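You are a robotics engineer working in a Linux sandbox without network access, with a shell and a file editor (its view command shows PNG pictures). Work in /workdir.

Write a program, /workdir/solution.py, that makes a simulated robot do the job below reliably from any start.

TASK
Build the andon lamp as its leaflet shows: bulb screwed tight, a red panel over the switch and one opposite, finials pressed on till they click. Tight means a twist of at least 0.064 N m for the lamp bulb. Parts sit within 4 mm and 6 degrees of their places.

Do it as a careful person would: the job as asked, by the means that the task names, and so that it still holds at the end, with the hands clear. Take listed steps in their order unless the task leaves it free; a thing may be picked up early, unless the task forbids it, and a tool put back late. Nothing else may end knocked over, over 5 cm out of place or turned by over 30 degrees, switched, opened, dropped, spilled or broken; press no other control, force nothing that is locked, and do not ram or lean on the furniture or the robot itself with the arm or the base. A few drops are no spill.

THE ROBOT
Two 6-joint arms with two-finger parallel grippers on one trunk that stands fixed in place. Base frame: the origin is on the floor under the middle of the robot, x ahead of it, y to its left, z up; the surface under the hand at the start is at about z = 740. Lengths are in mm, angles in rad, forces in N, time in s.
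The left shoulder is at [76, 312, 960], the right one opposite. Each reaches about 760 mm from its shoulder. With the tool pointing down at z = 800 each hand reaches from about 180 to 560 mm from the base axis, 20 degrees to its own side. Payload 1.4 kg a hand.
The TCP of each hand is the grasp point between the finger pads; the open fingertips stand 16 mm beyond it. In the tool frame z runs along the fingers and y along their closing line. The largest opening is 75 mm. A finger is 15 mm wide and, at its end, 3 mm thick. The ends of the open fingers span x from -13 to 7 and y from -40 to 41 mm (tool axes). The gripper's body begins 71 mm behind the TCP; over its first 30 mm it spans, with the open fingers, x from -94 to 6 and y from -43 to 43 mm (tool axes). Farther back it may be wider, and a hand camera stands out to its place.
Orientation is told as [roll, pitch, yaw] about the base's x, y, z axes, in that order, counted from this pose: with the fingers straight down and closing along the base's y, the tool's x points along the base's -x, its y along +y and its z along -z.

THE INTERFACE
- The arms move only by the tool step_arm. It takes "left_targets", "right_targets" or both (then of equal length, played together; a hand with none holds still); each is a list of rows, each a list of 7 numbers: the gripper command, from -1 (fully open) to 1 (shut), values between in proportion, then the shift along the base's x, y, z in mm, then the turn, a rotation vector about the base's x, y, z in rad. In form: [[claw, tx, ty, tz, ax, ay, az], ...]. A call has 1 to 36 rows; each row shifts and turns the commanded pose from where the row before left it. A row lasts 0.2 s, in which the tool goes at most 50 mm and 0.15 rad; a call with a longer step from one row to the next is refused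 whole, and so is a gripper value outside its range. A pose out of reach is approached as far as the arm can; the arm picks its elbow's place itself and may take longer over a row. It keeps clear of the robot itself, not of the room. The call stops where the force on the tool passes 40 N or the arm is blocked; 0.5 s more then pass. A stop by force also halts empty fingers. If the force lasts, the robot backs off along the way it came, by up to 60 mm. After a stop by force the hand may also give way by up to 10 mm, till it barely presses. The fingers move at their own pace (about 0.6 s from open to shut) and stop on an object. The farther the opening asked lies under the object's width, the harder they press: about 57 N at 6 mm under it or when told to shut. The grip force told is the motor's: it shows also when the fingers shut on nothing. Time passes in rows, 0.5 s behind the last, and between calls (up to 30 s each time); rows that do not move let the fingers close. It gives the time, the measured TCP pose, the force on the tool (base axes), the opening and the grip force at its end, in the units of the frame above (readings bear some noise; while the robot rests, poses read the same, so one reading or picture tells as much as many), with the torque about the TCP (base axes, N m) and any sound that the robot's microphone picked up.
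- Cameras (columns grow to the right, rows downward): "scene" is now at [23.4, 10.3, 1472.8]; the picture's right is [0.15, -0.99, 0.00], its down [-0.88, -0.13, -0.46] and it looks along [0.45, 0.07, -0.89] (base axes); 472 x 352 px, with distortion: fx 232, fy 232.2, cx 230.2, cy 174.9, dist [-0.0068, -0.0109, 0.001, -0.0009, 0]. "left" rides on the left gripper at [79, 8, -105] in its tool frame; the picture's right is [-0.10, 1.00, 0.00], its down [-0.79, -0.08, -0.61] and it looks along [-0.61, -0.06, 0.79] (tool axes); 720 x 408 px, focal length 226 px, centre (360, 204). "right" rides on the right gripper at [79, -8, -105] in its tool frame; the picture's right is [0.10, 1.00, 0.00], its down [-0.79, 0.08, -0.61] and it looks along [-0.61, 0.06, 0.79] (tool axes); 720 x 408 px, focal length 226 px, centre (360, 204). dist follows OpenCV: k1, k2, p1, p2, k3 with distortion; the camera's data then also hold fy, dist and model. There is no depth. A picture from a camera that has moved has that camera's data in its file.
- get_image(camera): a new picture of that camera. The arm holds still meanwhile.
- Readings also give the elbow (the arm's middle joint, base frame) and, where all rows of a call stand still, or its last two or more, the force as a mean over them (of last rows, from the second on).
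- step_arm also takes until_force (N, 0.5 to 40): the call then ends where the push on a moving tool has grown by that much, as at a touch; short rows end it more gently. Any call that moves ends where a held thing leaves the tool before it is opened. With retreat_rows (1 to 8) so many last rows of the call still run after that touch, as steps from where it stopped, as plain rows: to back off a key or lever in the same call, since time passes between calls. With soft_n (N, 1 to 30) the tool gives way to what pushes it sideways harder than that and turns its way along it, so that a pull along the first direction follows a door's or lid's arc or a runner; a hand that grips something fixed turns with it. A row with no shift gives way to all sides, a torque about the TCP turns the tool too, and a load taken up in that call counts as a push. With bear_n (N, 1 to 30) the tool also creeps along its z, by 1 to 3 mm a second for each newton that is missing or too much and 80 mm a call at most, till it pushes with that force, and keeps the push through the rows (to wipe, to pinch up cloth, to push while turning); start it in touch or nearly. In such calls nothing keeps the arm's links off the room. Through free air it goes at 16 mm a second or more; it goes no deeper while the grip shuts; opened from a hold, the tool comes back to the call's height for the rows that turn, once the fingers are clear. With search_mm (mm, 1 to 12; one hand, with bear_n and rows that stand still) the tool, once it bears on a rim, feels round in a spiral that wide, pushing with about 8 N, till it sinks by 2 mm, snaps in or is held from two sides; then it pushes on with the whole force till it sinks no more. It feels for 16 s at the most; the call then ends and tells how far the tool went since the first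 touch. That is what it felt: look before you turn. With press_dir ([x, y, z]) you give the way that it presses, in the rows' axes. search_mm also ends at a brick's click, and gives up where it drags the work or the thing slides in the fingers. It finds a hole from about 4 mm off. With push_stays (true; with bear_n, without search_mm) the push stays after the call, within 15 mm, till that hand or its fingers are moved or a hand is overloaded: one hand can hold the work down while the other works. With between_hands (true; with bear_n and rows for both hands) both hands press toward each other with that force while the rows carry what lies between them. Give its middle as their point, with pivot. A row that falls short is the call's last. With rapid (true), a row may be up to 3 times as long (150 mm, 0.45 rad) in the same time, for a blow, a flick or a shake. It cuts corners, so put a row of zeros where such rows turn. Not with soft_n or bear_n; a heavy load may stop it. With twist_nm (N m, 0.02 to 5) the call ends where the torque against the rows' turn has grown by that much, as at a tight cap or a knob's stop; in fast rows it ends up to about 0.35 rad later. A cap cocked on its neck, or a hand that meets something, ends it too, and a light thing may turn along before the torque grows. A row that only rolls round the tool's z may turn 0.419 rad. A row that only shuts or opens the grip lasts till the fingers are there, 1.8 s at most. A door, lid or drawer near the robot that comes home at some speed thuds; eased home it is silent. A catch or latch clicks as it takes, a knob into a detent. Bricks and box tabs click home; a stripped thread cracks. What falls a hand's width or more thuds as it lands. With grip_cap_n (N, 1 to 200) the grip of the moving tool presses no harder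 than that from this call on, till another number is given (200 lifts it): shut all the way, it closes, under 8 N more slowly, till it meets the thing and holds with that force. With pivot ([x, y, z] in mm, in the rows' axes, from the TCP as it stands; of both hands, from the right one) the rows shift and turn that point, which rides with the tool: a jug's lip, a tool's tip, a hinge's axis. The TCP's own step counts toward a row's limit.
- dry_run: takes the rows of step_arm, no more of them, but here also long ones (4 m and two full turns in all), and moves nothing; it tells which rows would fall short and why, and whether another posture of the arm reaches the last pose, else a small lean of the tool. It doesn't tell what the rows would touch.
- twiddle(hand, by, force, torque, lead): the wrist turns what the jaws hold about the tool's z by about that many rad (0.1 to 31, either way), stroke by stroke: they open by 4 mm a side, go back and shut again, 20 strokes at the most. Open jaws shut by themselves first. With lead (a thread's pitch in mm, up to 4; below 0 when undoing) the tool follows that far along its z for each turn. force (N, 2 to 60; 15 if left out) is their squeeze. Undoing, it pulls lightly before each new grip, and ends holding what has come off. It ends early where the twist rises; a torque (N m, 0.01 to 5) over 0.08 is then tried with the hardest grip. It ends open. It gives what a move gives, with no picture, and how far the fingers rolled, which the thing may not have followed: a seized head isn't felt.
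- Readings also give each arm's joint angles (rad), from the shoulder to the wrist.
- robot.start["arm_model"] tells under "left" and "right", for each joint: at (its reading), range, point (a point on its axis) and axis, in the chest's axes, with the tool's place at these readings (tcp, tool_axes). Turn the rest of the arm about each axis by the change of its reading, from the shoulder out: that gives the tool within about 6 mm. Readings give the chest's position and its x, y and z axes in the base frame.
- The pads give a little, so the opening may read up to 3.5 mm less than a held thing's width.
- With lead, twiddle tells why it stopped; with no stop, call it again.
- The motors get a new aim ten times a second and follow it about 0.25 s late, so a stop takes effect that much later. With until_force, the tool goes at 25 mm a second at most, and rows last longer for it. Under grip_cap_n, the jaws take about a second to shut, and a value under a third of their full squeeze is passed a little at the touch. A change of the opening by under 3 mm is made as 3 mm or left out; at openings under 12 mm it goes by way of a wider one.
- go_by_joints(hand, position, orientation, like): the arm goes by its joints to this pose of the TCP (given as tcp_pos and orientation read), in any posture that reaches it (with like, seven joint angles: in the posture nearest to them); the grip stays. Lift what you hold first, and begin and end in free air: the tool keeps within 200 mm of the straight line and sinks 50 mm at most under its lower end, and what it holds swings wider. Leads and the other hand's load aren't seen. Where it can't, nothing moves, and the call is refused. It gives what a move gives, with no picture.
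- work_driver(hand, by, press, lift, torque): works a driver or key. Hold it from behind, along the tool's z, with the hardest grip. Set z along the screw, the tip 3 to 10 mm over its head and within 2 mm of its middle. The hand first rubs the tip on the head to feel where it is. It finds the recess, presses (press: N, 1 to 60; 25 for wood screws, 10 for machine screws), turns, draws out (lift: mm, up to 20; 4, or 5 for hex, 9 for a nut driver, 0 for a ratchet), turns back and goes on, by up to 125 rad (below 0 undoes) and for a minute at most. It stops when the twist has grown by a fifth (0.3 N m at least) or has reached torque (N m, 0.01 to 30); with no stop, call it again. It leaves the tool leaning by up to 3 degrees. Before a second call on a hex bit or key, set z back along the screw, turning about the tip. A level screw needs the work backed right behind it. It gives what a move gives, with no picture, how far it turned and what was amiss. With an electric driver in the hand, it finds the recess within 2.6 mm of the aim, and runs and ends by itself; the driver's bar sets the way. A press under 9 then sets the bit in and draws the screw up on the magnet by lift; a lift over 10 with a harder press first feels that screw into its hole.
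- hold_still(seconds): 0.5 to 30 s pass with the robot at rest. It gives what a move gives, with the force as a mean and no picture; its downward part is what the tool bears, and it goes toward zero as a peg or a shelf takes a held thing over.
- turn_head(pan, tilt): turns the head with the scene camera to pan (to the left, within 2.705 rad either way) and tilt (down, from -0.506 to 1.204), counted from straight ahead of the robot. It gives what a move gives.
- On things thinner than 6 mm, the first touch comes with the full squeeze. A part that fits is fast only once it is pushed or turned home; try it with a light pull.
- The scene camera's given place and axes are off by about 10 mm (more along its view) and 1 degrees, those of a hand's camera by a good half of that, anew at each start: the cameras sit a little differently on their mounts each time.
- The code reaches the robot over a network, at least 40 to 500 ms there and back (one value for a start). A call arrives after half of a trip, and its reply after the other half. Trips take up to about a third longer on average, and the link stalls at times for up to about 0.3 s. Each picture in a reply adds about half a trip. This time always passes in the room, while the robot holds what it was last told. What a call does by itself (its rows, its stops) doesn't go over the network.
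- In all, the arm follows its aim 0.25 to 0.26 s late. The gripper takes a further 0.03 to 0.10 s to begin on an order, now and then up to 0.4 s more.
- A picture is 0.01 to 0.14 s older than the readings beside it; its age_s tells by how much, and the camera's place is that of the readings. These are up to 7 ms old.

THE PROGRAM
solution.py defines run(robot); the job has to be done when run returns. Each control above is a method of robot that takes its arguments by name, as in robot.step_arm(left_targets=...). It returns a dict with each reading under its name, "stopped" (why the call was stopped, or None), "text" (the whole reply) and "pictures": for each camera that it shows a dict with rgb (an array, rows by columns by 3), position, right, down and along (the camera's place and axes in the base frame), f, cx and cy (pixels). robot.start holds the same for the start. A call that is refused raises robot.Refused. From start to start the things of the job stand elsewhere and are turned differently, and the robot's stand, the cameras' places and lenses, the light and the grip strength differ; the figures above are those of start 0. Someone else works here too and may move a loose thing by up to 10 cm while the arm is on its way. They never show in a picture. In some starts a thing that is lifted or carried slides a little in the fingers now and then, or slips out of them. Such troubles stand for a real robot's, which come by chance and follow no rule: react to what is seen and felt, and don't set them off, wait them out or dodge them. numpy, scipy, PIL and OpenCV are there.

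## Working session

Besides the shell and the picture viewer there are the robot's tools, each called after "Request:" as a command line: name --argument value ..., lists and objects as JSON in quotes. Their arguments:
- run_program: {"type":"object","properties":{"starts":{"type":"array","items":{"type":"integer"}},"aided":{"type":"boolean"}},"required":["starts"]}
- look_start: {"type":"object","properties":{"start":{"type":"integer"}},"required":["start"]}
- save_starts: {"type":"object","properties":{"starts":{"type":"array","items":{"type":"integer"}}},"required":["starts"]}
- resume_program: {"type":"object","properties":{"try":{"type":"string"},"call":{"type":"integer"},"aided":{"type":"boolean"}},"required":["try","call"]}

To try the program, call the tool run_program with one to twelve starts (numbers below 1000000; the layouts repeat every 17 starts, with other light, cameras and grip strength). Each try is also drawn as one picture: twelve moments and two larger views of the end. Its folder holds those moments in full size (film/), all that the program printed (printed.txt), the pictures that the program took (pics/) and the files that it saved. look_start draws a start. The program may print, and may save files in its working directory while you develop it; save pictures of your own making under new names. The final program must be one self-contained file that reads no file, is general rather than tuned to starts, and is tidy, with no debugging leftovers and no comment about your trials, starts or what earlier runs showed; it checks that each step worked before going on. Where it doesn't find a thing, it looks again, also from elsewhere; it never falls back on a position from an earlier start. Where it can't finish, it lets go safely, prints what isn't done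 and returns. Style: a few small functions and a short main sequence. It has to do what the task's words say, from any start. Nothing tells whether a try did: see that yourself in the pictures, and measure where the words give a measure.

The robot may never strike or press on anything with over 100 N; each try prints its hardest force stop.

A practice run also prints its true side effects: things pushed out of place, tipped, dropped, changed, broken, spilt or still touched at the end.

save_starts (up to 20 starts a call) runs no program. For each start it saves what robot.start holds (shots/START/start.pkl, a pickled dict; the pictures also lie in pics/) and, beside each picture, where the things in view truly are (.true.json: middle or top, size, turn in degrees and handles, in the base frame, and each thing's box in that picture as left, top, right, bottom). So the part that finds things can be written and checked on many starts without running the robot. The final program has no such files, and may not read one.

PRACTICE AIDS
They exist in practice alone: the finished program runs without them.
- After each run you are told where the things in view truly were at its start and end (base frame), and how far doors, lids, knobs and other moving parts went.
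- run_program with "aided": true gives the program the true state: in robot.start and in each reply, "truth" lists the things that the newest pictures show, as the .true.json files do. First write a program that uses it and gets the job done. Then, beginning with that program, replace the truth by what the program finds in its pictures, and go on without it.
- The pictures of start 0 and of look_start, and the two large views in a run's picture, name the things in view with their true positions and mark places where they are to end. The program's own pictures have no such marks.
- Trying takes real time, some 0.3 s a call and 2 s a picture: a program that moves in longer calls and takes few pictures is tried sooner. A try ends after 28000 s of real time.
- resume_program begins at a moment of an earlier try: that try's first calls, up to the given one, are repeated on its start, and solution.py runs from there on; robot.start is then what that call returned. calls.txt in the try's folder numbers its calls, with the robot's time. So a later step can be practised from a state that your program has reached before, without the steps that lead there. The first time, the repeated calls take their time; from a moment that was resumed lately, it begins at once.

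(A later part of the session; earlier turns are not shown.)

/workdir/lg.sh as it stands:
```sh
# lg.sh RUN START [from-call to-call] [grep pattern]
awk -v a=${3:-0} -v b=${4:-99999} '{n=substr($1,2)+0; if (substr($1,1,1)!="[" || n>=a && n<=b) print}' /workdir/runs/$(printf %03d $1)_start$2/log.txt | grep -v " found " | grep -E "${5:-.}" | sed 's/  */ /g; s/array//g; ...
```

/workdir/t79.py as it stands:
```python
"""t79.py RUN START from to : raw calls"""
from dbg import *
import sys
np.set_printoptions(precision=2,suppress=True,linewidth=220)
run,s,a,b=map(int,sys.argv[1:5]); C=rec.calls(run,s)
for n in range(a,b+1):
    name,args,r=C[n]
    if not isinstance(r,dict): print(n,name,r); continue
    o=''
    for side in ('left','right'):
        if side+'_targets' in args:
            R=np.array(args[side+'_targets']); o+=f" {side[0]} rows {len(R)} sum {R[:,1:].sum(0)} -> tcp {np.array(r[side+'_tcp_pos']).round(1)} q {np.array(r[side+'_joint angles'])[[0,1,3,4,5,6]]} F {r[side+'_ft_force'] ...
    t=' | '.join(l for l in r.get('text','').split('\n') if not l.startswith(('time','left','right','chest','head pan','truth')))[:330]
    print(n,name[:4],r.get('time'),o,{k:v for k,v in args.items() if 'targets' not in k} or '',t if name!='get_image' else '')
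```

```bash
cd /workdir && cat src/j_plan.py src/p_job.py src/z_main.py
```

```text
# ---------------------------------------------------------------- choosing grasps

def round_pinches(height, width):
    return [((0, 0, height), np.cos(a) * X + np.sin(a) * Y, width, 0) for a in np.arange(12) * np.pi / 12]


PANEL_PINCHES = [((x, 0, z), Y, 4, abs(x) / 30 + (53 - z) / 6) for x in (-32, -16, 0, 16, 32) for z in (53, 38)]
# For each kind of part: its pinches (middle, closing line, width, price), how far past the middle
# the fingertips may reach, and how many turns about its z axis leave it the same.
HOLDS = {
    "battery": ([((0, 0, 5), Y, 30, 0), ((0, 0, 5), X, 46, 2), ((0, 0, 0), Z, 17, 3), ((0, 0, 0), Y, 30, 1)], (3.5,), 2),
    "holder": (round_pinches(6, 26.5), (8,), 4),
    "bulb": (round_pinches(10.5, 32), (8, 12), 24),
    "post": ([((0, 0, z), axis, 18.5, 0.3 + z / 100) for z in (-30, -5, 20, 40) for axis in (X, Y)], (12, 4), 4),
    "red panel": (PANEL_PINCHES, (8,), 2),
    "cream panel": (PANEL_PINCHES, (8,), 2),
    "plain rail": ([((x, 0, 0.5), Y, 18.2, abs(x) / 30) for x in (-35, -18, 0, 18, 35)]
                   + [((x, 0, 0), Z, 11, 0.5) for x in (-30, 0, 30, -68, 68)], (3.5, 2), 2),
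    "lipped rail": ([((x, 0, 5), Y, 18.2, abs(x) / 30) for x in (-35, -18, 0, 18, 35)]
                    + [((x, 0, 0), Z, 22, 0.5) for x in (-25, 0, 25)]
                    + [((x, 0, 5.5), Z, 11, 1.0) for x in (-68, 68)], (4, 7), 2),
    "finial": (round_pinches(-2, 15.6) + [((0, 0, 0), Z, 18.7, 2)], (2, 4), 24),
    "base": ([((x, 47.2 * s, 30), Y, 48, 0) for x in (-4, -2, 0, 2, 4) for s in (1, -1)], (8,), 1),
}
# The ways of lying, as in LOOKS, in which a part may be put down, and how far it may lean when it is let go.
PUT_DOWN = {"battery": [(0, 0), (0, 0.7)], "holder": [(0, 0), (1, 0)], "bulb": [(0, 0)], "post": [(0, 0)],
            "finial": [(0, 0), (1, 0)], "plain rail": [(0, 0), (0, 0.75)], "lipped rail": [(0, 0), (0, 0.4)]}
COMPACT = ("battery", "holder", "bulb", "finial")
# A grasp: the tool's pose in the part's frame, the width held, a price, the length of the approach, the middle
# between the pads, and the width once a part that was taken askew has turned flat between them.
GRASP = np.dtype([("tool", float, (4, 4)), ("width", float), ("price", float), ("approach", float),
                  ("middle", float, 3), ("narrow", float)])
SPARE, HOVER = 13.0, 12.0
LEANING = np.array([0, 0, 0, 0.25, 0, 0])
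LAMP_ZONE, PART_ZONE = Shape(box("room", 600, 230, 50)), Shape(box("room", 130, 130, 50))


def swept(x, z):
    """Whether points in the tool's frame lie where the fingers close."""
    return (x < 8) & (x > -9 - 0.9 * (16 - z)) & (z < 17.5)


@functools.cache
def grasps(kind):
    """All ways to hold a kind of part squarely."""
    pinches, overlaps, _ = HOLDS[kind]
    rows = []
    for (middle, axis, width, price), sign, overlap in itertools.product(pinches, (1, -1), overlaps):
        for angle in np.radians(np.arange(0, 360, 5)):
            z = pose(turn=angle * axis)[:3, :3] @ (Y if axis[2] else -Z)
            T = frame(np.cross(sign * axis, z), sign * axis, z, middle - (16 - overlap) * z)
            x, y, z = apply(inv(T), skin(SHAPES[kind], 3)).T
            bumps = swept(x, z) & (abs(y) > width / 2 + 1.5) & (abs(y) < width / 2 + 30)
            bumps |= (z < -58) & (x > -98) & (x < 12) | (z < -88) & (x < 108) & (x > 0)
            if not bumps.any():
                approach = np.clip(42 - z[(x < 8) & (x > -30)].min(), 40, 100)
                rows.append((T, width, price + 0.05 * (max(overlaps) - overlap), approach, middle, width))
    return np.array(rows, GRASP)


def grasps_askew(part):
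    """Grasps that close level, turned aside from the square ones; they serve to carry a part to a better place."""
    holds, up, found = grasps(part.kind), part.pose[2, :3], []
    holds = holds[(abs(holds["tool"][:, :3, 1] @ up) < 0.3) & (holds["tool"][:, :3, 2] @ up < 0)]
    closing = holds["tool"][:, :3, 1]
    levelling = Rotation.from_rotvec(np.cross(up, closing) * (closing @ up)[:, None])
    for angle in (-0.7, -0.45, -0.22, 0, 0.22, 0.45, 0.7):
        turned, turn = holds.copy(), (Rotation.from_rotvec(angle * up) * levelling).as_matrix()
        turned["tool"][:, :3, 3] -= holds["middle"]
        turned["tool"][:, :3] = turn @ turned["tool"][:, :3]
        turned["tool"][:, :3, 3] += holds["middle"]
        x, y, z = apply_each(inv(turned["tool"])[:, None], skin(part.shape, 4)).T
        turned["width"] = np.maximum(2 * (abs(y) * swept(x, z)).max(0), holds["width"] + 0.1)
        turned["price"] += 2 + 5 * abs(angle)
        found.append(turned[turned["width"] < OPEN - SPARE])
    return np.concatenate(found)


def alike(kind, T):
    """All poses in which a part looks as it does at T."""
    return T @ spin(2, np.arange(HOLDS[kind][2]) * 2 * np.pi / HOLDS[kind][2])


def height_of_hand(arm, tools, widths):
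    """How far the hand stays above the board or the table."""
    corners = [(finger.points[:12], s / 2) for finger, s in zip(arm.fingers, (1, -1))]
    corners += [(shape.points[::step] - 3 * Z, 0) for shape, step in ((arm.palm, 1), (HEEL, 1), (MOTOR, 2), (BRACKET, 1))]
    points = np.concatenate([p + np.multiply.outer(widths * s, Y)[:, None] for p, s in corners], axis=1)
    points = points @ tools[:, :3, :3].transpose(0, 2, 1) + tools[:, None, :3, 3]
    height = points[..., 2] - ground(points)
    return np.minimum(height[:, :24].min(1), height[:, 24:].min(1) - 6)


def stance_costs(arm, obstacles, poses, holds, rise, prices=0, exact=True):
    """Costs[pose, grasp] of holding a part at these poses with these grasps: infinite where the arm cannot
    reach or has no room to come and go, along its fingers when empty and straight up with the part.
    Unless it has to be exact, the hand may lean a little to spare the wrist."""
    limit, leeway = 200 if exact else 400, 0.25 * np.array([[not exact], [1], [1], [not exact], [not exact]])
    tool = (poses[:, None] @ holds["tool"]).reshape(-1, 4, 4)
    prices = np.broadcast_to(prices + holds["price"], (len(poses), len(holds))).ravel()
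    cost, holds = np.full(len(tool), np.inf), np.tile(holds, len(poses))
    rows = np.flatnonzero((tool[:, 2, 2] < 0.05) & np.isfinite(prices))
    rows = rows[arm.rough_reach(tool[rows]) > -0.3]
    rows = rows[np.argsort(prices[rows] + tool[rows, 2, 2] + RANDOM.uniform(0, 3, len(rows)))[:12 * limit]]
    above = height_of_hand(arm, tool[rows], holds["width"][rows] + SPARE)
    rows, above = rows[above > 0.5], above[above > 0.5]
    if len(rows):
        tool, back = tool[rows], -holds["approach"][rows]
        stances = np.stack([tool, tool @ slid(back / 2, Z), tool @ slid(back, Z), raised(tool, rise / 2), raised(tool, rise)])
        q, reach = arm.angles(stances)
        fair = (reach > 0.03 - leeway) & ((q > LOWEST + 0.03) & (q < HIGHEST - 0.03 + LEANING)).all(2)
        keep = np.flatnonzero(fair.all(0) & (np.ptp(q, axis=0).max(1) < 0.9))
        tilt, reach = np.arccos(-tool[:, 2, 2].clip(-1, 1)), reach.min(0)
        rough = prices[rows] + 12 * (0.2 - reach).clip(0) + 80 * (-0.1 - reach).clip(0) + 1.2 * tilt ** 2
        rough += 0.6 / above.clip(0.3, 6) + sum(3 * (norm((q[0] - bad) * LEVER, axis=1) < 50) for bad in arm.balked)
        keep = keep[np.argsort(rough[keep] + RANDOM.uniform(0, 2, len(keep)))]
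        for batch in np.array_split(keep, len(keep) // limit + 1):
            if len(batch) and np.isfinite(cost).sum() < limit / 3:
                q, reach = arm.leaned(stances[:, batch].reshape(-1, 4, 4))
                room = arm_clearance(arm, q, obstacles, np.tile(holds["width"][rows[batch]] + SPARE, 5))
                room = (room * (reach > 0)).reshape(5, -1).min(0)
                cost[rows[batch]] = np.where(room > 1, rough[batch] + 6 / room.clip(0.5, 12), np.inf)
    return cost.reshape(len(poses), -1)


class Move:
    """Take a part with this arm and grasp, and bring it to this pose: its seat, or a rest on the board."""

    def __init__(self, cost=np.inf, part=None, arm=None, hold=None, goal=None):
        self.cost, self.part, self.arm, self.hold, self.goal = cost, part, arm, hold, goal
        self.rest = self.ends = None


def cheapest(moves):
    return min(moves, key=lambda move: move.cost, default=Move())


def first_holds(bench, part, at=None, obstacles=None, askew=False):
    """For each arm that can take a part, or that holds it: the grasps, priced for taking it."""
    for arm in bench.arms:
        if arm.held is part and at is None:
            return [(arm, np.array([(inv(part.pose), arm.width, 0, arm.approach, 0 * X, arm.width)], GRASP))]
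    found, obstacles = [], obstacles or bench.obstacles([part])
    for arm in bench.arms:
        holds, poses = grasps_askew(part) if askew else grasps(part.kind).copy(), (part.pose if at is None else at)[None]
        holds["price"] = stance_costs(arm, obstacles, poses, holds, part.lift, exact=False)[0]
        found += [(arm, holds[np.isfinite(holds["price"])])]
    return [(arm, holds) for arm, holds in found if len(holds)]


def pick_price(bench, part, obstacles):
    """The price of the cheapest grasp that gets a part away from where it lies."""
    for askew in (False, True)[:1 + (part.kind in COMPACT)]:
        prices = [holds["price"].min() for _, holds in first_holds(bench, part, None, obstacles, askew)]
        if min(prices, default=np.inf) < 7:
            break
    return min(prices, default=np.inf)


def best_move(bench, part, options, goals, rise, prices=0):
    """The cheapest way to bring a part to one of the goals with one of the arms and grasps on offer."""
    moves = []
    for arm, holds in options:
        cost = stance_costs(arm, bench.obstacles([part]), goals, holds, rise, np.reshape(prices, (-1, 1)))
        goal, k = np.unravel_index(cost.argmin(), cost.shape)
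        moves.append(Move(cost[goal, k], part, arm, holds[k], goals[goal]))
    return cheapest(moves)


def free_spots(bench, part, rest, lean, count, shun):
    """Poses, drawn at random, in which a part could be put down on the board, clear of the lamp and the shunned."""
    lying = pose(turn=lean * X) @ LOOKS[part.kind][1][rest]
    lying = raised(lying, 4 * (lean > 0) - apply(lying, part.shape.points)[:, 2].min())
    poses = spin(2, RANDOM.uniform(0, 2 * np.pi, 600)) @ lying
    poses[:, :2, 3] = RANDOM.uniform([-170, -400], [90, 400], (600, 2))
    zones = [(LAMP_ZONE, bench.base.pose)] + [(PART_ZONE, pose(thing.pose[:3, 3])) for thing in shun]
    room = bench.obstacles([part], zones).clearance(part.shape, poses, 10, berth=20)
    on_board = ground(apply_each(poses[:, None], 1.1 * part.shape.points[::3])).min(1) == 0
    return poses[np.argsort(-room - 100 * on_board)[:min(count, (on_board & (room > 0)).sum())]]


def detour(bench, part, options, shun):
    """A move that puts a part down where the rest of its way to a seat is cheap."""
    moves, seat = [], bench.next_seat(part.kind)
    for _, (rest, lean) in itertools.product(range(10), PUT_DOWN.get(part.kind, ()) if options else ()):
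        spots = free_spots(bench, part, rest, lean, 4, shun)
        if len(spots):
            move = best_move(bench, part, options, np.concatenate([alike(part.kind, T) for T in spots]), LIFT, lean)
            if move.cost < np.inf:
                move.rest, move.ends = rest, level(part.kind, rest, move.goal)
                move.cost += min(seat.best_move(bench, part, first_holds(bench, part, move.ends)).cost, 40)
                moves.append(move)
            if sum(move.cost < 25 for move in moves) > 4 or len(moves) > 9:
                break
    return cheapest(moves)


def way_aside(bench, part, shun=()):
    """The cheapest detour, with a grasp askew if the square ones are dear."""
    move = detour(bench, part, first_holds(bench, part), shun)
    if move.cost > 13 and part.kind in COMPACT and not bench.held():
        return cheapest([move, detour(bench, part, first_holds(bench, part, askew=True), shun)])
    return move


def in_the_way(bench, part):
    """The things that are best moved before a part is taken."""
    near = [t for t in bench.things if t is not part and not t.seated and t.kind in PUT_DOWN]
    near = sorted(near, key=lambda thing: norm((thing.pose - part.pose)[:2, 3]))[:4]
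    best = np.inf, ()
    for others in (c for count in range(5) for c in itertools.combinations(near, count)):
        if 8 * len(others) + 2 < best[0]:
            price = 8 * len(others) + pick_price(bench, part, bench.obstacles([part, *others]))
            best = min(best, (price, others), key=lambda pair: pair[0])
    return best[1]


# ---------------------------------------------------------------- the steps of the job

FINISHED_LAMP = Shape(box("dark", 150, 150, (0, 200)))
EASY_REACH, MOST_DRAWN, HARD_TO_TAKE = 450, 40, 10


def carry(bench, move, seat=None):
    """Carries a move out."""
    if move.cost == np.inf:
        raise Setback("no hand finds a way to do it")
    print("  move", move.part.kind, move.arm.name, round(move.cost, 1), move.part.pose[:3, 3], "to", move.goal[:3, 3], move.rest, np.degrees(np.arccos(-np.array([(T @ move.hold["tool"])[2, 2] for T in (move.part.pose, move.goal)]).clip(-1, 1))).round(), move.hold["width"].round())  #dbg
    if not move.arm.held:
        take(bench, move)
    if move.rest is None:
        put_in(bench, seat, move)
    else:
        put_down(bench, move)


def parts_for(bench, kind):
    """The parts of a kind that are still to go in; if none is known, the whole bench is searched."""
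    def known():
        return [thing for thing in bench.things if thing.kind == kind and not thing.seated]

    if not known():
        look_round(bench, [kind], 0 * X, 700, (5, 3, 3, 3))
    if not known():
        raise Setback(f"no {kind} is in sight")
    return known()


def way_to_free(bench, part, move):
    """The move, or if that is dear, one that clears the way to the part."""
    others = in_the_way(bench, part) if move.cost > 20 and not bench.held() else ()
    return cheapest(way_aside(bench, other, [part]) for other in others) if others else move


def next_move(bench, seat):
    """The best move towards filling a seat: into the seat, to a handier place, or out of the way."""
    held = bench.held()
    if held and held.kind != seat.kind:
        return way_aside(bench, held)
    parts = [held] if held else parts_for(bench, seat.kind)
    move = cheapest(seat.best_move(bench, part, first_holds(bench, part)) for part in parts)
    move.cost += 3 * held.balks if held else 0
    if move.cost > 9:
        move = cheapest([move] + [way_aside(bench, part) for part in parts])
    part = move.part or parts[RANDOM.integers(len(parts))]
    move = way_to_free(bench, part, move)
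    part.doubted = move.cost == np.inf and not held and part.rest is not None
    return move


def fill(bench, seat):
    """One step towards a seat with its part in it and made fast; tells whether it is so."""
    catch_up(bench)
    if not seat.part:
        carry(bench, next_move(bench, seat), seat)
    elif not seat.fast:
        (screw_bulb if seat.kind == "bulb" else press_finial)(bench, seat)
    return seat.part and seat.fast


def shut_in(bench, part, home):
    """Whether the lamp, as it will be when a part's turn comes, keeps the hands from that part."""
    if norm((part.pose - home)[:2, 3]) > 260 or part.balks > 4:
        return False
    order = [seat.kind for seat in bench.seats]
    gone = [t for t in bench.things if t.kind in order[:order.index(part.kind)]] + [part, bench.base]
    lamp = SHAPES["base"] if order.index(part.kind) < 3 else FINISHED_LAMP
    price = pick_price(bench, part, bench.obstacles(gone, [(lamp, home)]))
    bare = bench.obstacles(thing for thing in bench.things if thing.kind in HOLDS)
    return price > HARD_TO_TAKE and price >= pick_price(bench, part, bare) + 2


def make_room(bench):
    """One step towards a base within easy reach, with no part left where the lamp would shut it in."""
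    catch_up(bench)
    if bench.held():
        return carry(bench, way_aside(bench, bench.held()))
    drawn = np.clip(inv(bench.arms[0].stand)[0, 3] - EASY_REACH, 0, MOST_DRAWN)
    goal = home = pose(-drawn * (drawn > 15) * X)
    trapped = [part for part in bench.loose() if shut_in(bench, part, home)]
    for part in trapped:
        bare = bench.obstacles([part, bench.base], [(SHAPES["base"], home)])
        if part.pose[0, 3] > 60 and abs(part.pose[1, 3]) < 130 and pick_price(bench, part, bare) > HARD_TO_TAKE / 2:
            goal = pose(-60 * X) @ home
    if norm((goal - bench.base.pose)[:2, 3]) > 8:
        track = Obstacles([(SHAPES["base"], goal), (SHAPES["base"], bench.base.pose)])
        for part in bench.loose():
            if track.clearance(part.shape, part.pose[None], 5)[0] < 12:
                return carry(bench, way_aside(bench, part))
        return slide_base(bench, goal)
    if trapped:
        part = trapped[0]
        move = way_to_free(bench, part, way_aside(bench, part))
        part.doubted, part.balks = move.cost == np.inf, part.balks + 1
        return carry(bench, move)
    return True


def stand_clear(bench):
    """Puts back what a hand still holds, and parks the arms."""
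    for arm in sorted(bench.arms, key=lambda arm: arm.held is None):
        if arm.held:
            put_down(bench, arm.way_back)
        bench.travel(arm, PARKED, shake=False)
    return True


def persist(bench, name, tries, step, *details):
    """Repeats a step, through all setbacks, till it tells that it is done; tells whether it came to that."""
    trouble = "it takes too many moves"
    for _ in range(tries):
        try:
            if step(bench, *details):
                return True
        except (Setback, bench.robot.Refused) as setback:
            print("  setback:", setback)  #dbg
            trouble = setback
        for arm in (arm for arm in bench.arms if arm.lost_hold()):
            bench.lose(arm.held, (arm.tool @ arm.held.pose)[:3, 3])
            arm.held = None
    print(f"Could not {name}: {trouble}.")
    return False


def run(robot):
    bench = Bench(robot)
    bench = resume(bench)  #dbg
    verbs = {"bulb": "screw in", "finial": "press on"}
    job = [(f"{verbs.get(seat.kind, 'put in')} a {seat.kind}", 20, fill, seat) for seat in bench.seats]
    steps = [("calibrate the cameras", 2, calibrate), ("find the board", 2, find_board)]
    steps += [("get a hand's bearings", 6, get_bearings, arm) for arm in bench.arms]
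    steps += [("find the parts", 4, survey), ("make room", 20, make_room), *job]
    steps = steps[len(steps) - getattr(bench, "left", len(steps)):]  #dbg
    while steps and persist(bench, *steps[0]):
        steps.pop(0)
        checkpoint(bench, steps)  #dbg
    if steps:
        print("Not done:", ", ".join(name for name, *_ in steps[-len(job):]))
    persist(bench, "draw the hands clear", 6, stand_clear)
    report(bench)  #dbg
```

```bash
cd /workdir && cat src/g_bench.py src/k_seats.py src/b_parts.py
```

```text
# ---------------------------------------------------------------- the bench and what is on it

PARKED = np.array([-0.72, -0.05, 1.55, 1.4, 1.57, -0.3])
LIFT = 30.0
SEEN_TWICE = np.array([1.0, 1.0, 0.8, 0.02, 0.02, 0.02])
IN_RACK = np.array([0.8, 1.5, 0.3, 0.004, 0.02, 0.01])
NUDGED = np.array([2.0, 2.0, 0.015])
STANDING = np.array([0.5, 0.5, 0.3, 0.004, 0.004, 0.02])


class Thing:
    """Something on the bench, with the covariance of its pose.  While it is held, its pose is in the tool's frame.

    A part that lies loose has a rest, which is its way of lying; lift is the height at which it comes free.
    """

    def __init__(self, kind, T, spread=SEEN_TWICE, landmark=False):
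        self.kind, self.shape, self.pose = kind, SHAPES[kind], T
        self.cover, self.landmark, self.seated = np.diag(np.square(spread)), landmark, False
        self.rest, self.lift, self.doubted, self.unseen, self.balks = None, LIFT, False, 0, 0


def kit():
    """The things whose places on the board are given."""
    things = [Thing("table", np.eye(4)), Thing("bin", np.eye(4))]
    things += [Thing(kind, np.eye(4), landmark=True) for kind in ("board", "stands", "base")]
    things += [Thing("post", pose([*stand, 88]), STANDING, True) for stand in STANDS]
    return things + [Thing(kind, pose([*rack, 62], np.pi / 2 * Z), IN_RACK)
                     for kind, rack in zip(2 * ["red panel", "cream panel"], RACKS)]


class Bench:
    """The robot's picture of the bench, kept up to date with its cameras."""

    def __init__(self, robot):
        self.robot, self.things = robot, kit()
        self.arms = [Arm(robot, "left"), Arm(robot, "right")]
        self.head_error, self.astray = np.eye(4), []
        self.base = next(thing for thing in self.things if thing.kind == "base")
        self.base.seated, self.lamp_cover = True, np.diag(NUDGED ** 2) / 25
        self.seats = lamp_seats(self.base)

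    def other(self, arm):
        return self.arms[arm is self.arms[0]]

    def held(self):
        return self.arms[0].held or self.arms[1].held

    def next_seat(self, kind):
        return next(seat for seat in self.seats if seat.kind == kind and not seat.part)

    def lose(self, part, place):
        """Forgets a part that is not where it was, and notes where to look for it."""
        self.things = [thing for thing in self.things if thing is not part]
        self.astray.append((part.kind, place))
        for seat in self.seats:
            seat.part = None if seat.part is part else seat.part

    def loose(self):
        return [t for t in self.things if t.rest is not None and t not in (arm.held for arm in self.arms)]

    def bodies(self, without=()):
        """Shapes and poses of the things that no hand holds."""
        left_out = [*without, *(arm.held for arm in self.arms)]
        return [(thing.shape, thing.pose) for thing in self.things if thing not in left_out]

    def arm_bodies(self, arm):
        forearm, wrist, tool = arm.frames(arm.q)
        hand = arm.hand() + [(BRACKET, np.eye(4))]
        return [(shape, tool @ T) for shape, T in hand] + list(zip(LIMBS, (forearm, wrist)))

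    def obstacles(self, without=(), more=()):
        """What stands on the table and the board, and the board's edge."""
        floor = [t for t in self.things if t.kind in ("table", "board")]
        return Obstacles(self.bodies([*without, *floor]) + [(KERB, np.eye(4)), *more])

    def travel(self, arm, goal, shake=True):
        """Takes an arm to joint angles on a free way, once the other arm is parked."""
        other = self.other(arm)
        if abs(other.q - PARKED).max() > 0.1 and goal is not PARKED:
            self.travel(other, PARKED, shake=False)
        obstacles, load = Obstacles(self.bodies() + self.arm_bodies(other), ROOMY), arm.held and (arm.held.shape, arm.held.pose)
        width = max(arm.width, OPEN * (1 - arm.claw) / 2)
        arm.move(route(arm, goal, lambda q: arm_clearance(arm, q, obstacles, width, load)), shake)

    def match(self, arm, view, spread, free, marks):
        """Fits the tool's pose, the lamp's slide and the poses of the free things to a hand camera's picture."""
        tool, eye = arm.tool, inv(arm.mount)

        def model(x):
            world = eye @ inv(nudged(tool, x[:6]))
            lamp = world @ self.lamp_slide(x[6:9])
            poses = [nudged(t.pose, step) for t, step in zip(free, x[9:].reshape(-1, 6))] + [t.pose for t in marks]
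            return [[(t.shape, (lamp if t.seated else world) @ T) for t, T in zip([*free, *marks], poses)]]

        rest = self.bodies([*free, *marks]) + self.arm_bodies(self.other(arm))
        hand = arm.hand() + ([(arm.held.shape, arm.held.pose)] if arm.held else [])
        others = [(shape, eye @ inv(tool) @ T) for shape, T in rest] + [(shape, eye @ T) for shape, T in hand]
        prior = block_diag(spread, self.lamp_cover, *(t.cover + 1e-8 * np.eye(6) for t in free))
        faith = [1] * len(free) + [1 if t.landmark else 0.01 for t in marks]
        lost, fits = np.trace(spread[3:, 3:]) > 0.02 ** 2, []
        for attempt in range(10 if lost else 1):
            fit = Fit([view], model, [others], prior, faith=faith)
            fit.y[:6] = RANDOM.normal(0, 1, 6) * (attempt > 0)
            fit.share, fit.length = fit.align().support()
            fit.quality = fit.share @ (fit.length * faith) / (fit.length @ faith + 50)
            fit.good, fit.lost = bool(fit.quality > (0.55 if lost else 0.28)), lost
            fits.append(fit)
            if fit.quality > 0.65:
                break
        return max(fits, key=lambda fit: fit.quality)

    def look(self, arm, free=(), view=None):
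        """Takes a picture, and corrects the poses of the arm, the lamp and the free things by it."""
        fresh, view = not view, view or arm.picture()
        spread, gain = arm.doubt()
        marks = [t for t in self.things if t.kind not in ("table", "bin") and t not in [*free, self.held()]]
        view.pose = arm.tool @ arm.mount
        view.others = view.sees([body for a in self.arms for body in self.arm_bodies(a)])
        fit = self.match(arm, view, spread, free, marks)
        lamp = fit.length * [t.seated for t in [*free, *marks]]
        lamp_share = fit.share @ lamp / lamp.sum() if lamp.sum() > 400 else 1
        view.placed, view.lamp_amiss = fit.good, lamp_share < 0.15
        view.quality, view.lamp = fit.quality, (round(fit.share @ lamp / (lamp.sum() + 1), 2), round(lamp.sum()))  #dbg
        if fresh and lamp_share < 0.27 and not fit.lost and self.find_lamp(view):
            return self.look(arm, free, view)
        for k, thing in enumerate(free):
            thing.pose = nudged(thing.pose, fit.x[6 * k + 9:6 * k + 15])
            thing.share, thing.length = fit.share[k], fit.length[k]
        if view.placed:
            arm.learn(fit.x[:6], spread - fit.covariance[:6, :6], gain)
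            self.move_lamp(self.lamp_slide(fit.x[6:9]))
            self.lamp_cover = fit.covariance[6:9, 6:9] + np.diag(NUDGED ** 2) / 400
        view.pose = arm.tool @ arm.mount
        return view

    def find_lamp(self, view):
        """Searches a picture for a lamp that was pushed aside; tells whether it was found."""
        seated = [thing for thing in self.things if thing.seated]
        others = view.sees(self.bodies(seated)) + view.others

        def model(x):
            return [view.sees([(t.shape, self.lamp_slide(x) @ t.pose) for t in seated])]

        for attempt in range(24):
            fit = Fit([view], model, [others], [55, 55, 0.2])
            fit.y = RANDOM.normal(0, min(attempt / 8, 1), 3)
            share, length = fit.search((8, 5, 3, 2, 1.2), 300, 0.4).refine().support()
            if share @ length > 0.5 * length.sum() + 60:
                print("  LAMP FOUND", fit.x * [1, 1, 1000], attempt, round(share @ length / length.sum(), 2))  #dbg
                self.move_lamp(self.lamp_slide(fit.x))
                self.lamp_cover = np.diag(NUDGED ** 2)
                return True
        print("  lamp not found", view.lamp)  #dbg
        return False

    def lamp_slide(self, step):
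        """The motion of the lamp when it slides and turns on the board."""
        return self.base.pose @ pose([*step[:2], 0], step[2] * Z) @ inv(self.base.pose)

    def move_lamp(self, motion):
        for thing in self.things:
            if thing.seated:
                thing.pose = motion @ thing.pose

    def head_view(self):
        view = View(self.robot.get_image(camera="scene")["pictures"]["scene"])
        view.pose = self.head_error @ self.arms[0].stand @ view.told
        view.others = view.sees([body for arm in self.arms for body in self.arm_bodies(arm)])
        return view

    def find_board(self, view):
        """Sets the world frame from a picture of the head camera."""
        bodies = [(t.shape, t.pose) for t in self.things if t.kind != "table"]
        for _ in range(12):
            guess = pose([RANDOM.normal(465, 25), RANDOM.uniform(-100, 200), 751])
            view.pose = inv(guess) @ view.told

            def model(x):
                return [[(shape, inv(view.pose) @ pose(x[:3], x[3:]) @ T) for shape, T in bodies]]

            fit = Fit([view], model, [[(SHAPES["table"], inv(view.pose))]], [45, 70, 12, 0.015, 0.015, 0.04])
            share, _ = fit.search((8, 5, 3, 2, 1.2), 1200).refine().support()
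            if share[3] > 0.5 and share.mean() > 0.4:
                world = guess @ pose(fit.x[:3], fit.x[3:])
                scale = (view.told[2, 3] - 751) / (view.told[2, 3] - world[2, 3])
                upright = pose(view.told[:3, 3] + scale * (world - view.told)[:3, 3], twist(world)[5] * Z)
                self.head_error = inv(world) @ upright
                for arm in self.arms:
                    arm.stand = inv(upright)
                view.pose = inv(world) @ view.told
                return True
        return False

    def find_leaflet(self, view):
        others = [(shape, inv(view.pose) @ T) for shape, T in self.bodies()]
        best = 0, pose([150, 40, TABLE_TOP])
        for y in (-60, 10, 80, 150):
            def at(x):
                return pose([200 + x[0], y + x[1], TABLE_TOP], x[2] * Z)

            fit = Fit([view], lambda x: [[(SHAPES["leaflet"], inv(view.pose) @ at(x))]], [others], [30, 40, 0.08])
            share = fit.search((6, 3, 1.5)).refine().support()[0][0]
            if share > max(best[0], 0.4):
                best = share, at(fit.x)
        self.things.append(Thing("leaflet", best[1]))


def calibrate_mount(arm, views, widths):
    """Finds where the camera sits on the hand from the gripper's outline in its own pictures."""
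    def model(x):
        return [[(shape, inv(nudged(arm.mount, x)) @ T) for shape, T in arm.hand(w)[:3]] for w in widths]

    others = [[(MOTOR, inv(arm.mount))]] * len(views)
    fits = [Fit(views, model, others, [5, 5, 5, 0.008, 0.008, 0.008]).search((8, 5, 3, 2)).refine((4, 3, 2, 1.5))
            for _ in range(3)]
    best = max(fits, key=lambda fit: fit.support()[0].mean())
    arm.mount = nudged(arm.mount, best.x)


# ---------------------------------------------------------------- the lamp as the leaflet shows it

POST_FOOT, POST_TOP = BASE_TOP - 19.6, BASE_TOP + 125.2


class Seat:
    """Where a part belongs on the base.

    The part begins to go in at the height entry above that place, and is let go at one of the drops.
    A part with no lead-in goes in corner first: slopes tell how it leans for that, along x and y.
    """

    def __init__(self, base, kind, place, entry, across=False, drops=(0,), posts=(), slopes=(0, 0)):
        self.base, self.kind, self.entry, self.drops, self.posts = base, kind, entry, drops, posts
        self.local, self.slopes = pose(place, across * np.pi / 2 * Z), np.array([*slopes, 0])
        self.part, self.fast = None, kind not in ("bulb", "finial")

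    @property
    def pose(self):
        """The seat follows the base, and the posts that it rests on."""
        T = self.base.pose @ self.local
        if not self.posts or not all(seat.part for seat in self.posts):
            return T
        tops = np.array([apply(seat.part.pose, 70 * Z) for seat in self.posts])
        ought = np.array([apply(seat.pose, 70 * Z) for seat in self.posts])
        span, usual = tops[-1] - tops[0], ought[-1] - ought[0]
        return nudged(T, np.r_[(tops - ought).mean(0)[:2], 0, 0, 0, np.cross(usual, span)[2] / 110 ** 2])

    def aside(self):
        """A panel waits a little inward of its seat, clear of the pins."""
        return -14 * unit((self.pose - self.base.pose)[:3, 3] * [1, 1, 0]) * ("panel" in self.kind)

    def best_move(self, bench, part, options):
        return cheapest(best_move(bench, part, options, alike(self.kind, raised(self.pose, drop)),
                                  self.entry + HOVER - drop, 3 * rank) for rank, drop in enumerate(self.drops))


def lamp_seats(base):
    """All seats in the order of the leaflet."""
    seat = functools.partial(Seat, base)
    posts = {(a, b): seat("post", (55 * a, 55 * b, POST_FOOT + 88), 19.6, slopes=(0.07, 0.07)) for a, b in CORNERS}
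    seats = [seat("battery", (0, 0, POCKET_FLOOR + 8.1), 16.5, True, (7, 10), slopes=(0.045, 0.03)),
             seat("holder", (0, 0, RECESS_FLOOR + 15.5), 5.6, slopes=(0.028, 0.028)),
             seat("bulb", (0, 0, RECESS_FLOOR + 31 + 18), 13.3, slopes=(0.1, 0.1)), *posts.values()]

    def sides(kind, height, entry, across, drop):
        way = np.array([across, not across])
        return [seat(kind, (*(55 * s * way), height), entry, across, (0, drop),
                     [posts[(s, t) if across else (t, s)] for t in (1, -1)]) for s in (1, -1)]

    seats += sides("red panel", BASE_TOP + 62.5, 124.5, True, 20) + sides("cream panel", BASE_TOP + 62.5, 124.5, False, 20)
    seats += sides("plain rail", POST_TOP + 5.5, 31.5, False, 18) + sides("lipped rail", POST_TOP + 11, 20.5, True, 13)
    return seats + [seat("finial", (55 * a, 55 * b, POST_TOP + 23 + 9.1), 8.5, posts=[post])
                    for (a, b), post in posts.items()]


# ---------------------------------------------------------------- the kit and the gripper

CORNERS = list(itertools.product((1, -1), repeat=2))
BASE_TOP, RECESS_FLOOR, POCKET_FLOOR, TABLE_TOP = 35.3, 29.7, 13.2, -11.0
FELT = (-206.0, 124.8), (-445.5, 445.5)
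STANDS = [(75, -170 - 60 * k) for k in range(4)]
RACKS = [(-157 + 70 * k, 170) for k in range(4)]
RING = (-19.6, -350.2)


def rim(material, outer, inner, z):
    """A square frame round a rectangular hole."""
    solids = []
    for s in (1, -1):
        solids += box(material, sorted((s * inner[0] / 2, s * outer / 2)), outer, z)
        solids += box(material, inner[0], sorted((s * inner[1] / 2, s * outer / 2)), z)
    return solids


def base_solids():
    solids = rim("dark", 142.5, (57, 57), (0, BASE_TOP)) + rim("post", 57, (30.6, 46.4), (0, RECESS_FLOOR))
    solids += box("post", 30.6, 46.4, (0, POCKET_FLOOR)) + box("yellow", (-71.8, -71.25), 44, (7, 26))
    for a, b in CORNERS:
        solids += placed(box("hole", 11.9, 11.9, (-1, 0.02)), pose([55 * a, 55 * b, BASE_TOP]))
    return solids


def stand_solids():
    solids = []
    for stand in STANDS:
        solids += placed(box("light", 21.2, 21.2, (0, 18.6)), pose([*stand, 0]))
    for (x, y), (a, b) in itertools.product(RACKS, CORNERS):
        solids += placed(box("light", 5.0, 11.6, (0, 19.3)), pose([x + 4.6 * a, y + 38 * b, 0]))
    return solids + lathe("light", [(30.4, 0), (30.4, 14)], RING) + lathe("post", [(17, 13), (17, 14.02)], RING)


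def post_solids():
    solids = box("post", 11, 11, (-88, -67.6)) + box("groove", 9.6, 9.6, (-67.6, 56.5))
    for a, b in CORNERS:
        solids += placed(box("post", 6.7, 6.7, (-67.6, 56.5)), pose([5.9 * a, 5.9 * b, 0]))
    return solids + lathe("light", [(7, 56.5), (7, 88)])


def rail_solids(material, low):
    holes = [lathe("hole", [(8.1, low - 0.02), (8.1, low + 11.02)], (x, 0))[0] for x in (55, -55)]
    return box(material, 156, 18.2, (low, low + 11)) + holes


def finger_solids(side, carriage):
    """A finger with its pad in the plane y = 0, on the side of y with the given sign."""
    bend = [(5.4, 0, -10), (5.4, 7.7, -10), (-28.5, 7.7, -10), (-28.5, 0.7, -10)]
    tip = [(5.7, 0, 16), (5.7, 2.7, 16), (-6.4, 2.7, 16), (-6.4, 0, 16)]
    root = [(9, 4, -62.1), (9, 22.7, -62.1), (-60, 23.2, -62.1), (-78.2, 4.8, -62.1), (5.5, 23.3, -46.9)]
    solids = [("black", np.array(bend + tip, float)), ("black", np.array(bend + root, float))]
    if carriage:
        solids += box("black", (-62.4, 5.6), (4, 23.8), (-66.7, -62.1))
        solids += box("black", (-12, 5.6), (-34.8, 4), (-66.7, -62.1))
        solids += box("black", (-12, 3.6), (-34.8, -5), (-74, -66.7))
    return placed(solids, np.diag([1, side, 1, 1]))


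def palm_solids(side):
    outline = [(-8, -38.1), (-8, 42.7), (-46, -38.2), (-46, 38), (-80, -36), (-80, 36)]
    plate = np.array([(x, y, z) for x, y in outline for z in (-84, -78.5)])
    solids = box("black", (-22, -1.7), (-37, 43.6), (-78.5, -70.8)) + [("black", plate)]
    return placed(solids, np.diag([1, side, 1, 1]))


MOTOR = Shape(lathe("black", [(62, -190), (62, -85)], (-44, 0)))
HEEL = Shape(box("black", (-104, -70), 86, (-101, -71)))
BRACKET = Shape(box("black", (-15, 70), 40, (-140, -105)) + box("black", (62, 104), 56, (-138, -93)))
SHAPES = {
    "table": Shape(box("table", (-300, 400), 1500, (-60, TABLE_TOP))),
    "board": Shape(box("felt", *FELT, (-1, 0)) + box("light", (-209.4, 128.2), 897.8, (TABLE_TOP, -2))),
    "stands": Shape(stand_solids()),
    "base": Shape(base_solids()),
    "bin": Shape(box("yellow", (154, 390), (-581, -274), (TABLE_TOP, 70))),
    "leaflet": Shape(placed(box("white", 2, 422.5, (0, 304.5)), pose(turn=0.51 * Y))),
    "battery": Shape(box("green", 45.2, 29.6, 16.2)),
    "holder": Shape(box("white", 55.6, 55.6, (-15.0, -7.2)) + lathe("white", [(26, -7.2), (26, 14.8)])
                    + lathe("post", [(17.2, 14), (17.2, 14.82)])),
    "bulb": Shape(lathe("steel", [(10.4, -32), (14.4, -28), (14.4, -13.5)])
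                  + lathe("glass", [(13.8, -13.5), (32, 0.6), (32, 19.8), (16, 31.6)])),
    "post": Shape(post_solids()),
    "red panel": Shape(box("light", 99, 4, 124) + box("red", 83, 4.04, 108)),
    "cream panel": Shape(box("light", 99, 4, 124) + box("cream", 83, 4.04, 108)),
    "plain rail": Shape(rail_solids("dark", -5.5)),
    "lipped rail": Shape(rail_solids("light", 0) + box("light", 89, 18.2, (-11, 0))),
    "finial": Shape(lathe("brass", [(15.6, -9.1), (15.6, 2), (14, 4.8), (9.6, 7.7), (1, 9.2)])
                    + lathe("hole", [(7.6, -9.12), (7.6, -8)])),
}
```

```bash
cd /workdir && python t79.py 29 97 408 419 2>&1 | cut -c1-260; W=200 ./lg.sh 29 97 400 425; cat t82.py | head -60
```

```text
408 step 1516.1  r rows 36 sum [ -0.18   3.81 -21.16  -0.1    0.03  -0.01] -> tcp [ 515.6  -19.7 1032.4] q [ 0.37  0.7   0.84  1.03  0.75 -0.94] F [0.1, -0.5, 1.1] w 3.4  
409 step 1519.0  r rows 11 sum [ 0.51  1.86 -6.81  0.02 -0.01  0.01] -> tcp [ 516.2  -17.3 1020.8] q [ 0.37  0.69  0.93  0.95  0.74 -0.94] F [-0.6, 0.1, -1.7] w 3.4  
410 step 1524.5  r rows 24 sum [ -0.26   1.33 -61.37   0.01  -0.01   0.  ] -> tcp [515.7 -15.9 956.3] q [ 0.37  0.66  1.23  0.68  0.74 -0.93] F [-3.7, 0.0, -1.2] w 3.4  
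411 step 1527.5  r rows 12 sum [ -0.16   0.12 -17.17  -0.    -0.     0.  ] -> tcp [515.3 -17.5 942. ] q [ 0.37  0.66  1.28  0.62  0.74 -0.94] F [-1.9, -0.4, -1.4] w 3.4  
412 step 1530.5  r rows 12 sum [ -0.13   0.1  -14.38  -0.    -0.     0.  ] -> tcp [515.1 -17.1 930.8] q [ 0.37  0.67  1.32  0.57  0.74 -0.93] F [-0.4, 0.2, -0.2] w 3.4  
413 step 1533.5  r rows 12 sum [ -3.94  -4.47 -23.56  -0.03   0.03  -0.01] -> tcp [515.1 -17.4 913.2] q [ 0.37  0.69  1.35  0.54  0.74 -0.94] F [2.8, 0.3, 2.2] w 3.4  
414 step 1534.7  r rows 2 sum [ 4.26  3.86 13.06  0.03 -0.03  0.01] -> tcp [515.6 -17.4 913.9] q [ 0.37  0.69  1.35  0.53  0.74 -0.94] F [3.5, 0.7, 0.4] w 3.4  
415 step 1535.7  r rows 1 sum [ 0.  0.  0. -0. -0.  0.] -> tcp [515.4 -17.3 913.7] q [ 0.37  0.69  1.35  0.53  0.74 -0.94] F [1.3, 0.6, -0.4] w 17.3  
416 step 1538.0  r rows 6 sum [ -1.83 -53.34  35.28  -0.01  -0.     0.  ] -> tcp [514.4 -71.7 931.8] q [ 0.26  0.64  1.32  0.74  0.7  -1.09] F [0.6, 0.1, -1.7] w 17.0  
417 get_ None  {'camera': 'right'} 
418 step 1545.2  r rows 17 sum [-45.55  93.55   7.3   -0.87  -0.45   0.1 ] -> tcp [469.4  22.6 966.1] q [ 0.77  0.79  0.82  1.2   1.64 -1.25] F [-4.7, -5.2, -3.2] w 17.0  
419 get_ None  {'camera': 'right'} 
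[400] at grasp [0.4 -0 0.1 1.1 1.3 -2.5] [0.9 1.2 0] (([0.1, 0.1, 0]), -90.0, 1)
[401] shut 3.4 4.0 59.7 [-0.1 0.4 0.2 1.1 0.1 -3.1] [1.2 0.5 -0.1]
[404] grasp False 0.81 0.81 414 [0.1 0.1 -0.3 0.9 1.2 4.5] [0.1 0 -0.4 0.4 1.3 4.6]
[404] over 0.6 (np.float64(0.71), 466) [14.5 -1.2 1.4 -2.5 -9.6 0.4] lamp [-29.4 1.6 -43.1] seat [-0.2 0] [0.68, 0.0] (([0.2, 0.6, 1.1]), -93.0, 0)
[406] grasp False 0.8 0.8 388 [0.1 -0 -0.3 0.8 0.3 4.4] [0.1 -0.1 -0.5 0.2 0.4 4.6]
[406] over 0.58 (np.float64(0.67), 427) [0.6 1.1 1.5 3.5 -0.3 -0.8] lamp [-29.2 1.7 -43.5] seat [-0.1 -0] [0.68, 0.0] (([-0 , 0.8, 0.2]), -93.0, 0)
[407] near [-0.9 -0.1 -0.4 -1.6 4.5 1.9] [0.1 1.3 -0]
[408] work [-0.8 -4 -5.8 -15.8 4.1 -4.3] [-0 -0 -2] [0.1 -0.5 1.1] [-2 -2 -2] 
[409] work [0.1 -1.2 -17.3 -6.8 1.2 -2.4] [-0 -0 -1] [-0.6 0.1 -1.7] [2 -3 3] 
[410] work [-0.1 -0.1 42.8 -1.9 1.5 -1.6] [-0 -0 -0.5] [-3.7 0 -1.2] [3 -4 -1] 
[411] work [-0.1 -2 28.4 -5.5 -5 -3.3] [-0 -0 -0.5] [-1.9 -0.4 -1.4] [-4 1 -1] 
[412] work [-0.3 -1.4 17.3 -1.4 -4.7 -1.5] [-0 -0 -0.5] [-0.4 0.2 -0.2] [-1 0 2] 
[413] work [-0.7 -2.2 -0.3 -6.8 4 -0.4] [-0 -0 -2.5] [2.8 0.3 2.2] [9 2 0] 
[417] check 0.38 0.0 10 [0 0 0 0 -0 0] 0.0 9 [2.3 0.3 0.2 -4.6 1.4 29] (([12 , -25.1, 0.2]), -104.0, 0)
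[419] LAMP FOUND [13.2 -15 -164.9] 0 0.55
[419] check 0.64 0.62 490 [-0 0 0.1 0.7 5 -6.1] 0.51 448 [4 21.6 -0.9 87.5 -9.6 11.8] (([0.3, -1 , 0.2]), -104.0, 0)
[419] == red panel [-55 0] call 419 t=1545 cpu=470
[419] move red panel left 3.2 [-17 170 62] to [-72.3 -1.7 97.8] None [45 45] 4.0
[422] seen 0.57 0.5 332 [-0.1 0.4 -0 -0.2 -22.4 0.6]
[424] at grasp [0.7 -0.1 0.6 -0.2 -8.4 0.5] [-1.1 0 0.2] (([0.1, -0.4, 0]), -90.0, 1)
[425] shut 3.4 4.0 59.6 [0.2 -0.1 0.7 -0.1 -5.7 -0.4] [-0.7 0.8 -0.1]
from dbg import *
np.set_printoptions(precision=0,suppress=True,linewidth=220)
bad,good=pickle.load(open('refusals.pkl','rb'))
def frames(side,q):
    f,w,t=links(side,q)
    sh=pose([60,300*side,960])@spin(2,-side*q[:,0])@pose(20*X)@spin(1,q[:,1])
    return sh,f,w,t
UP=Shape(box("white",70,70,(0,264)))
names=['upper','fore','wrist','motor','brack','hand']
col=Obstacles([(Shape(box("black",(-60,75),110,(852,1600))),np.eye(4))],150); low=Obstacles([(Shape(box("black",(-200,147),832,(600,852))),np.eye(4))],150)
def D(rows):
    out=np.zeros((len(rows),12))
    for side in (1,-1):
        k=[i for i,r in enumerate(rows) if r[3]==side]; q=np.array([rows[i][4] for i in k])
        sh,f,w,t=frames(side,q)
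        P=[(UP,sh),(LIMBS[0],f),(LIMBS[1],w),(MOTOR,t),(BRACKET,t),(OPEN_HAND,t)]
        out[k]=np.array([o.clearance(s,T,16) for o in (col,low) for s,T in P]).T
    return out
B=D(bad); print('col',names,'low',names)
for b,d in zip(bad,B): print(b[:3],d)
good=[g for g in good if g[4][0]>0.8 or g[4][2]>2.3]; print(len(good))
Gd=np.concatenate([D(good[i:i+300]) for i in range(0,len(good),300)]); pickle.dump((B,Gd,good),open('/tmp/d.pkl','wb'))
for j in range(12):
    o=np.argsort(Gd[:,j])[:60:6]; print(('col','low')[j//6],names[j%6],Gd[o,j],good[o[0]][:3])
```

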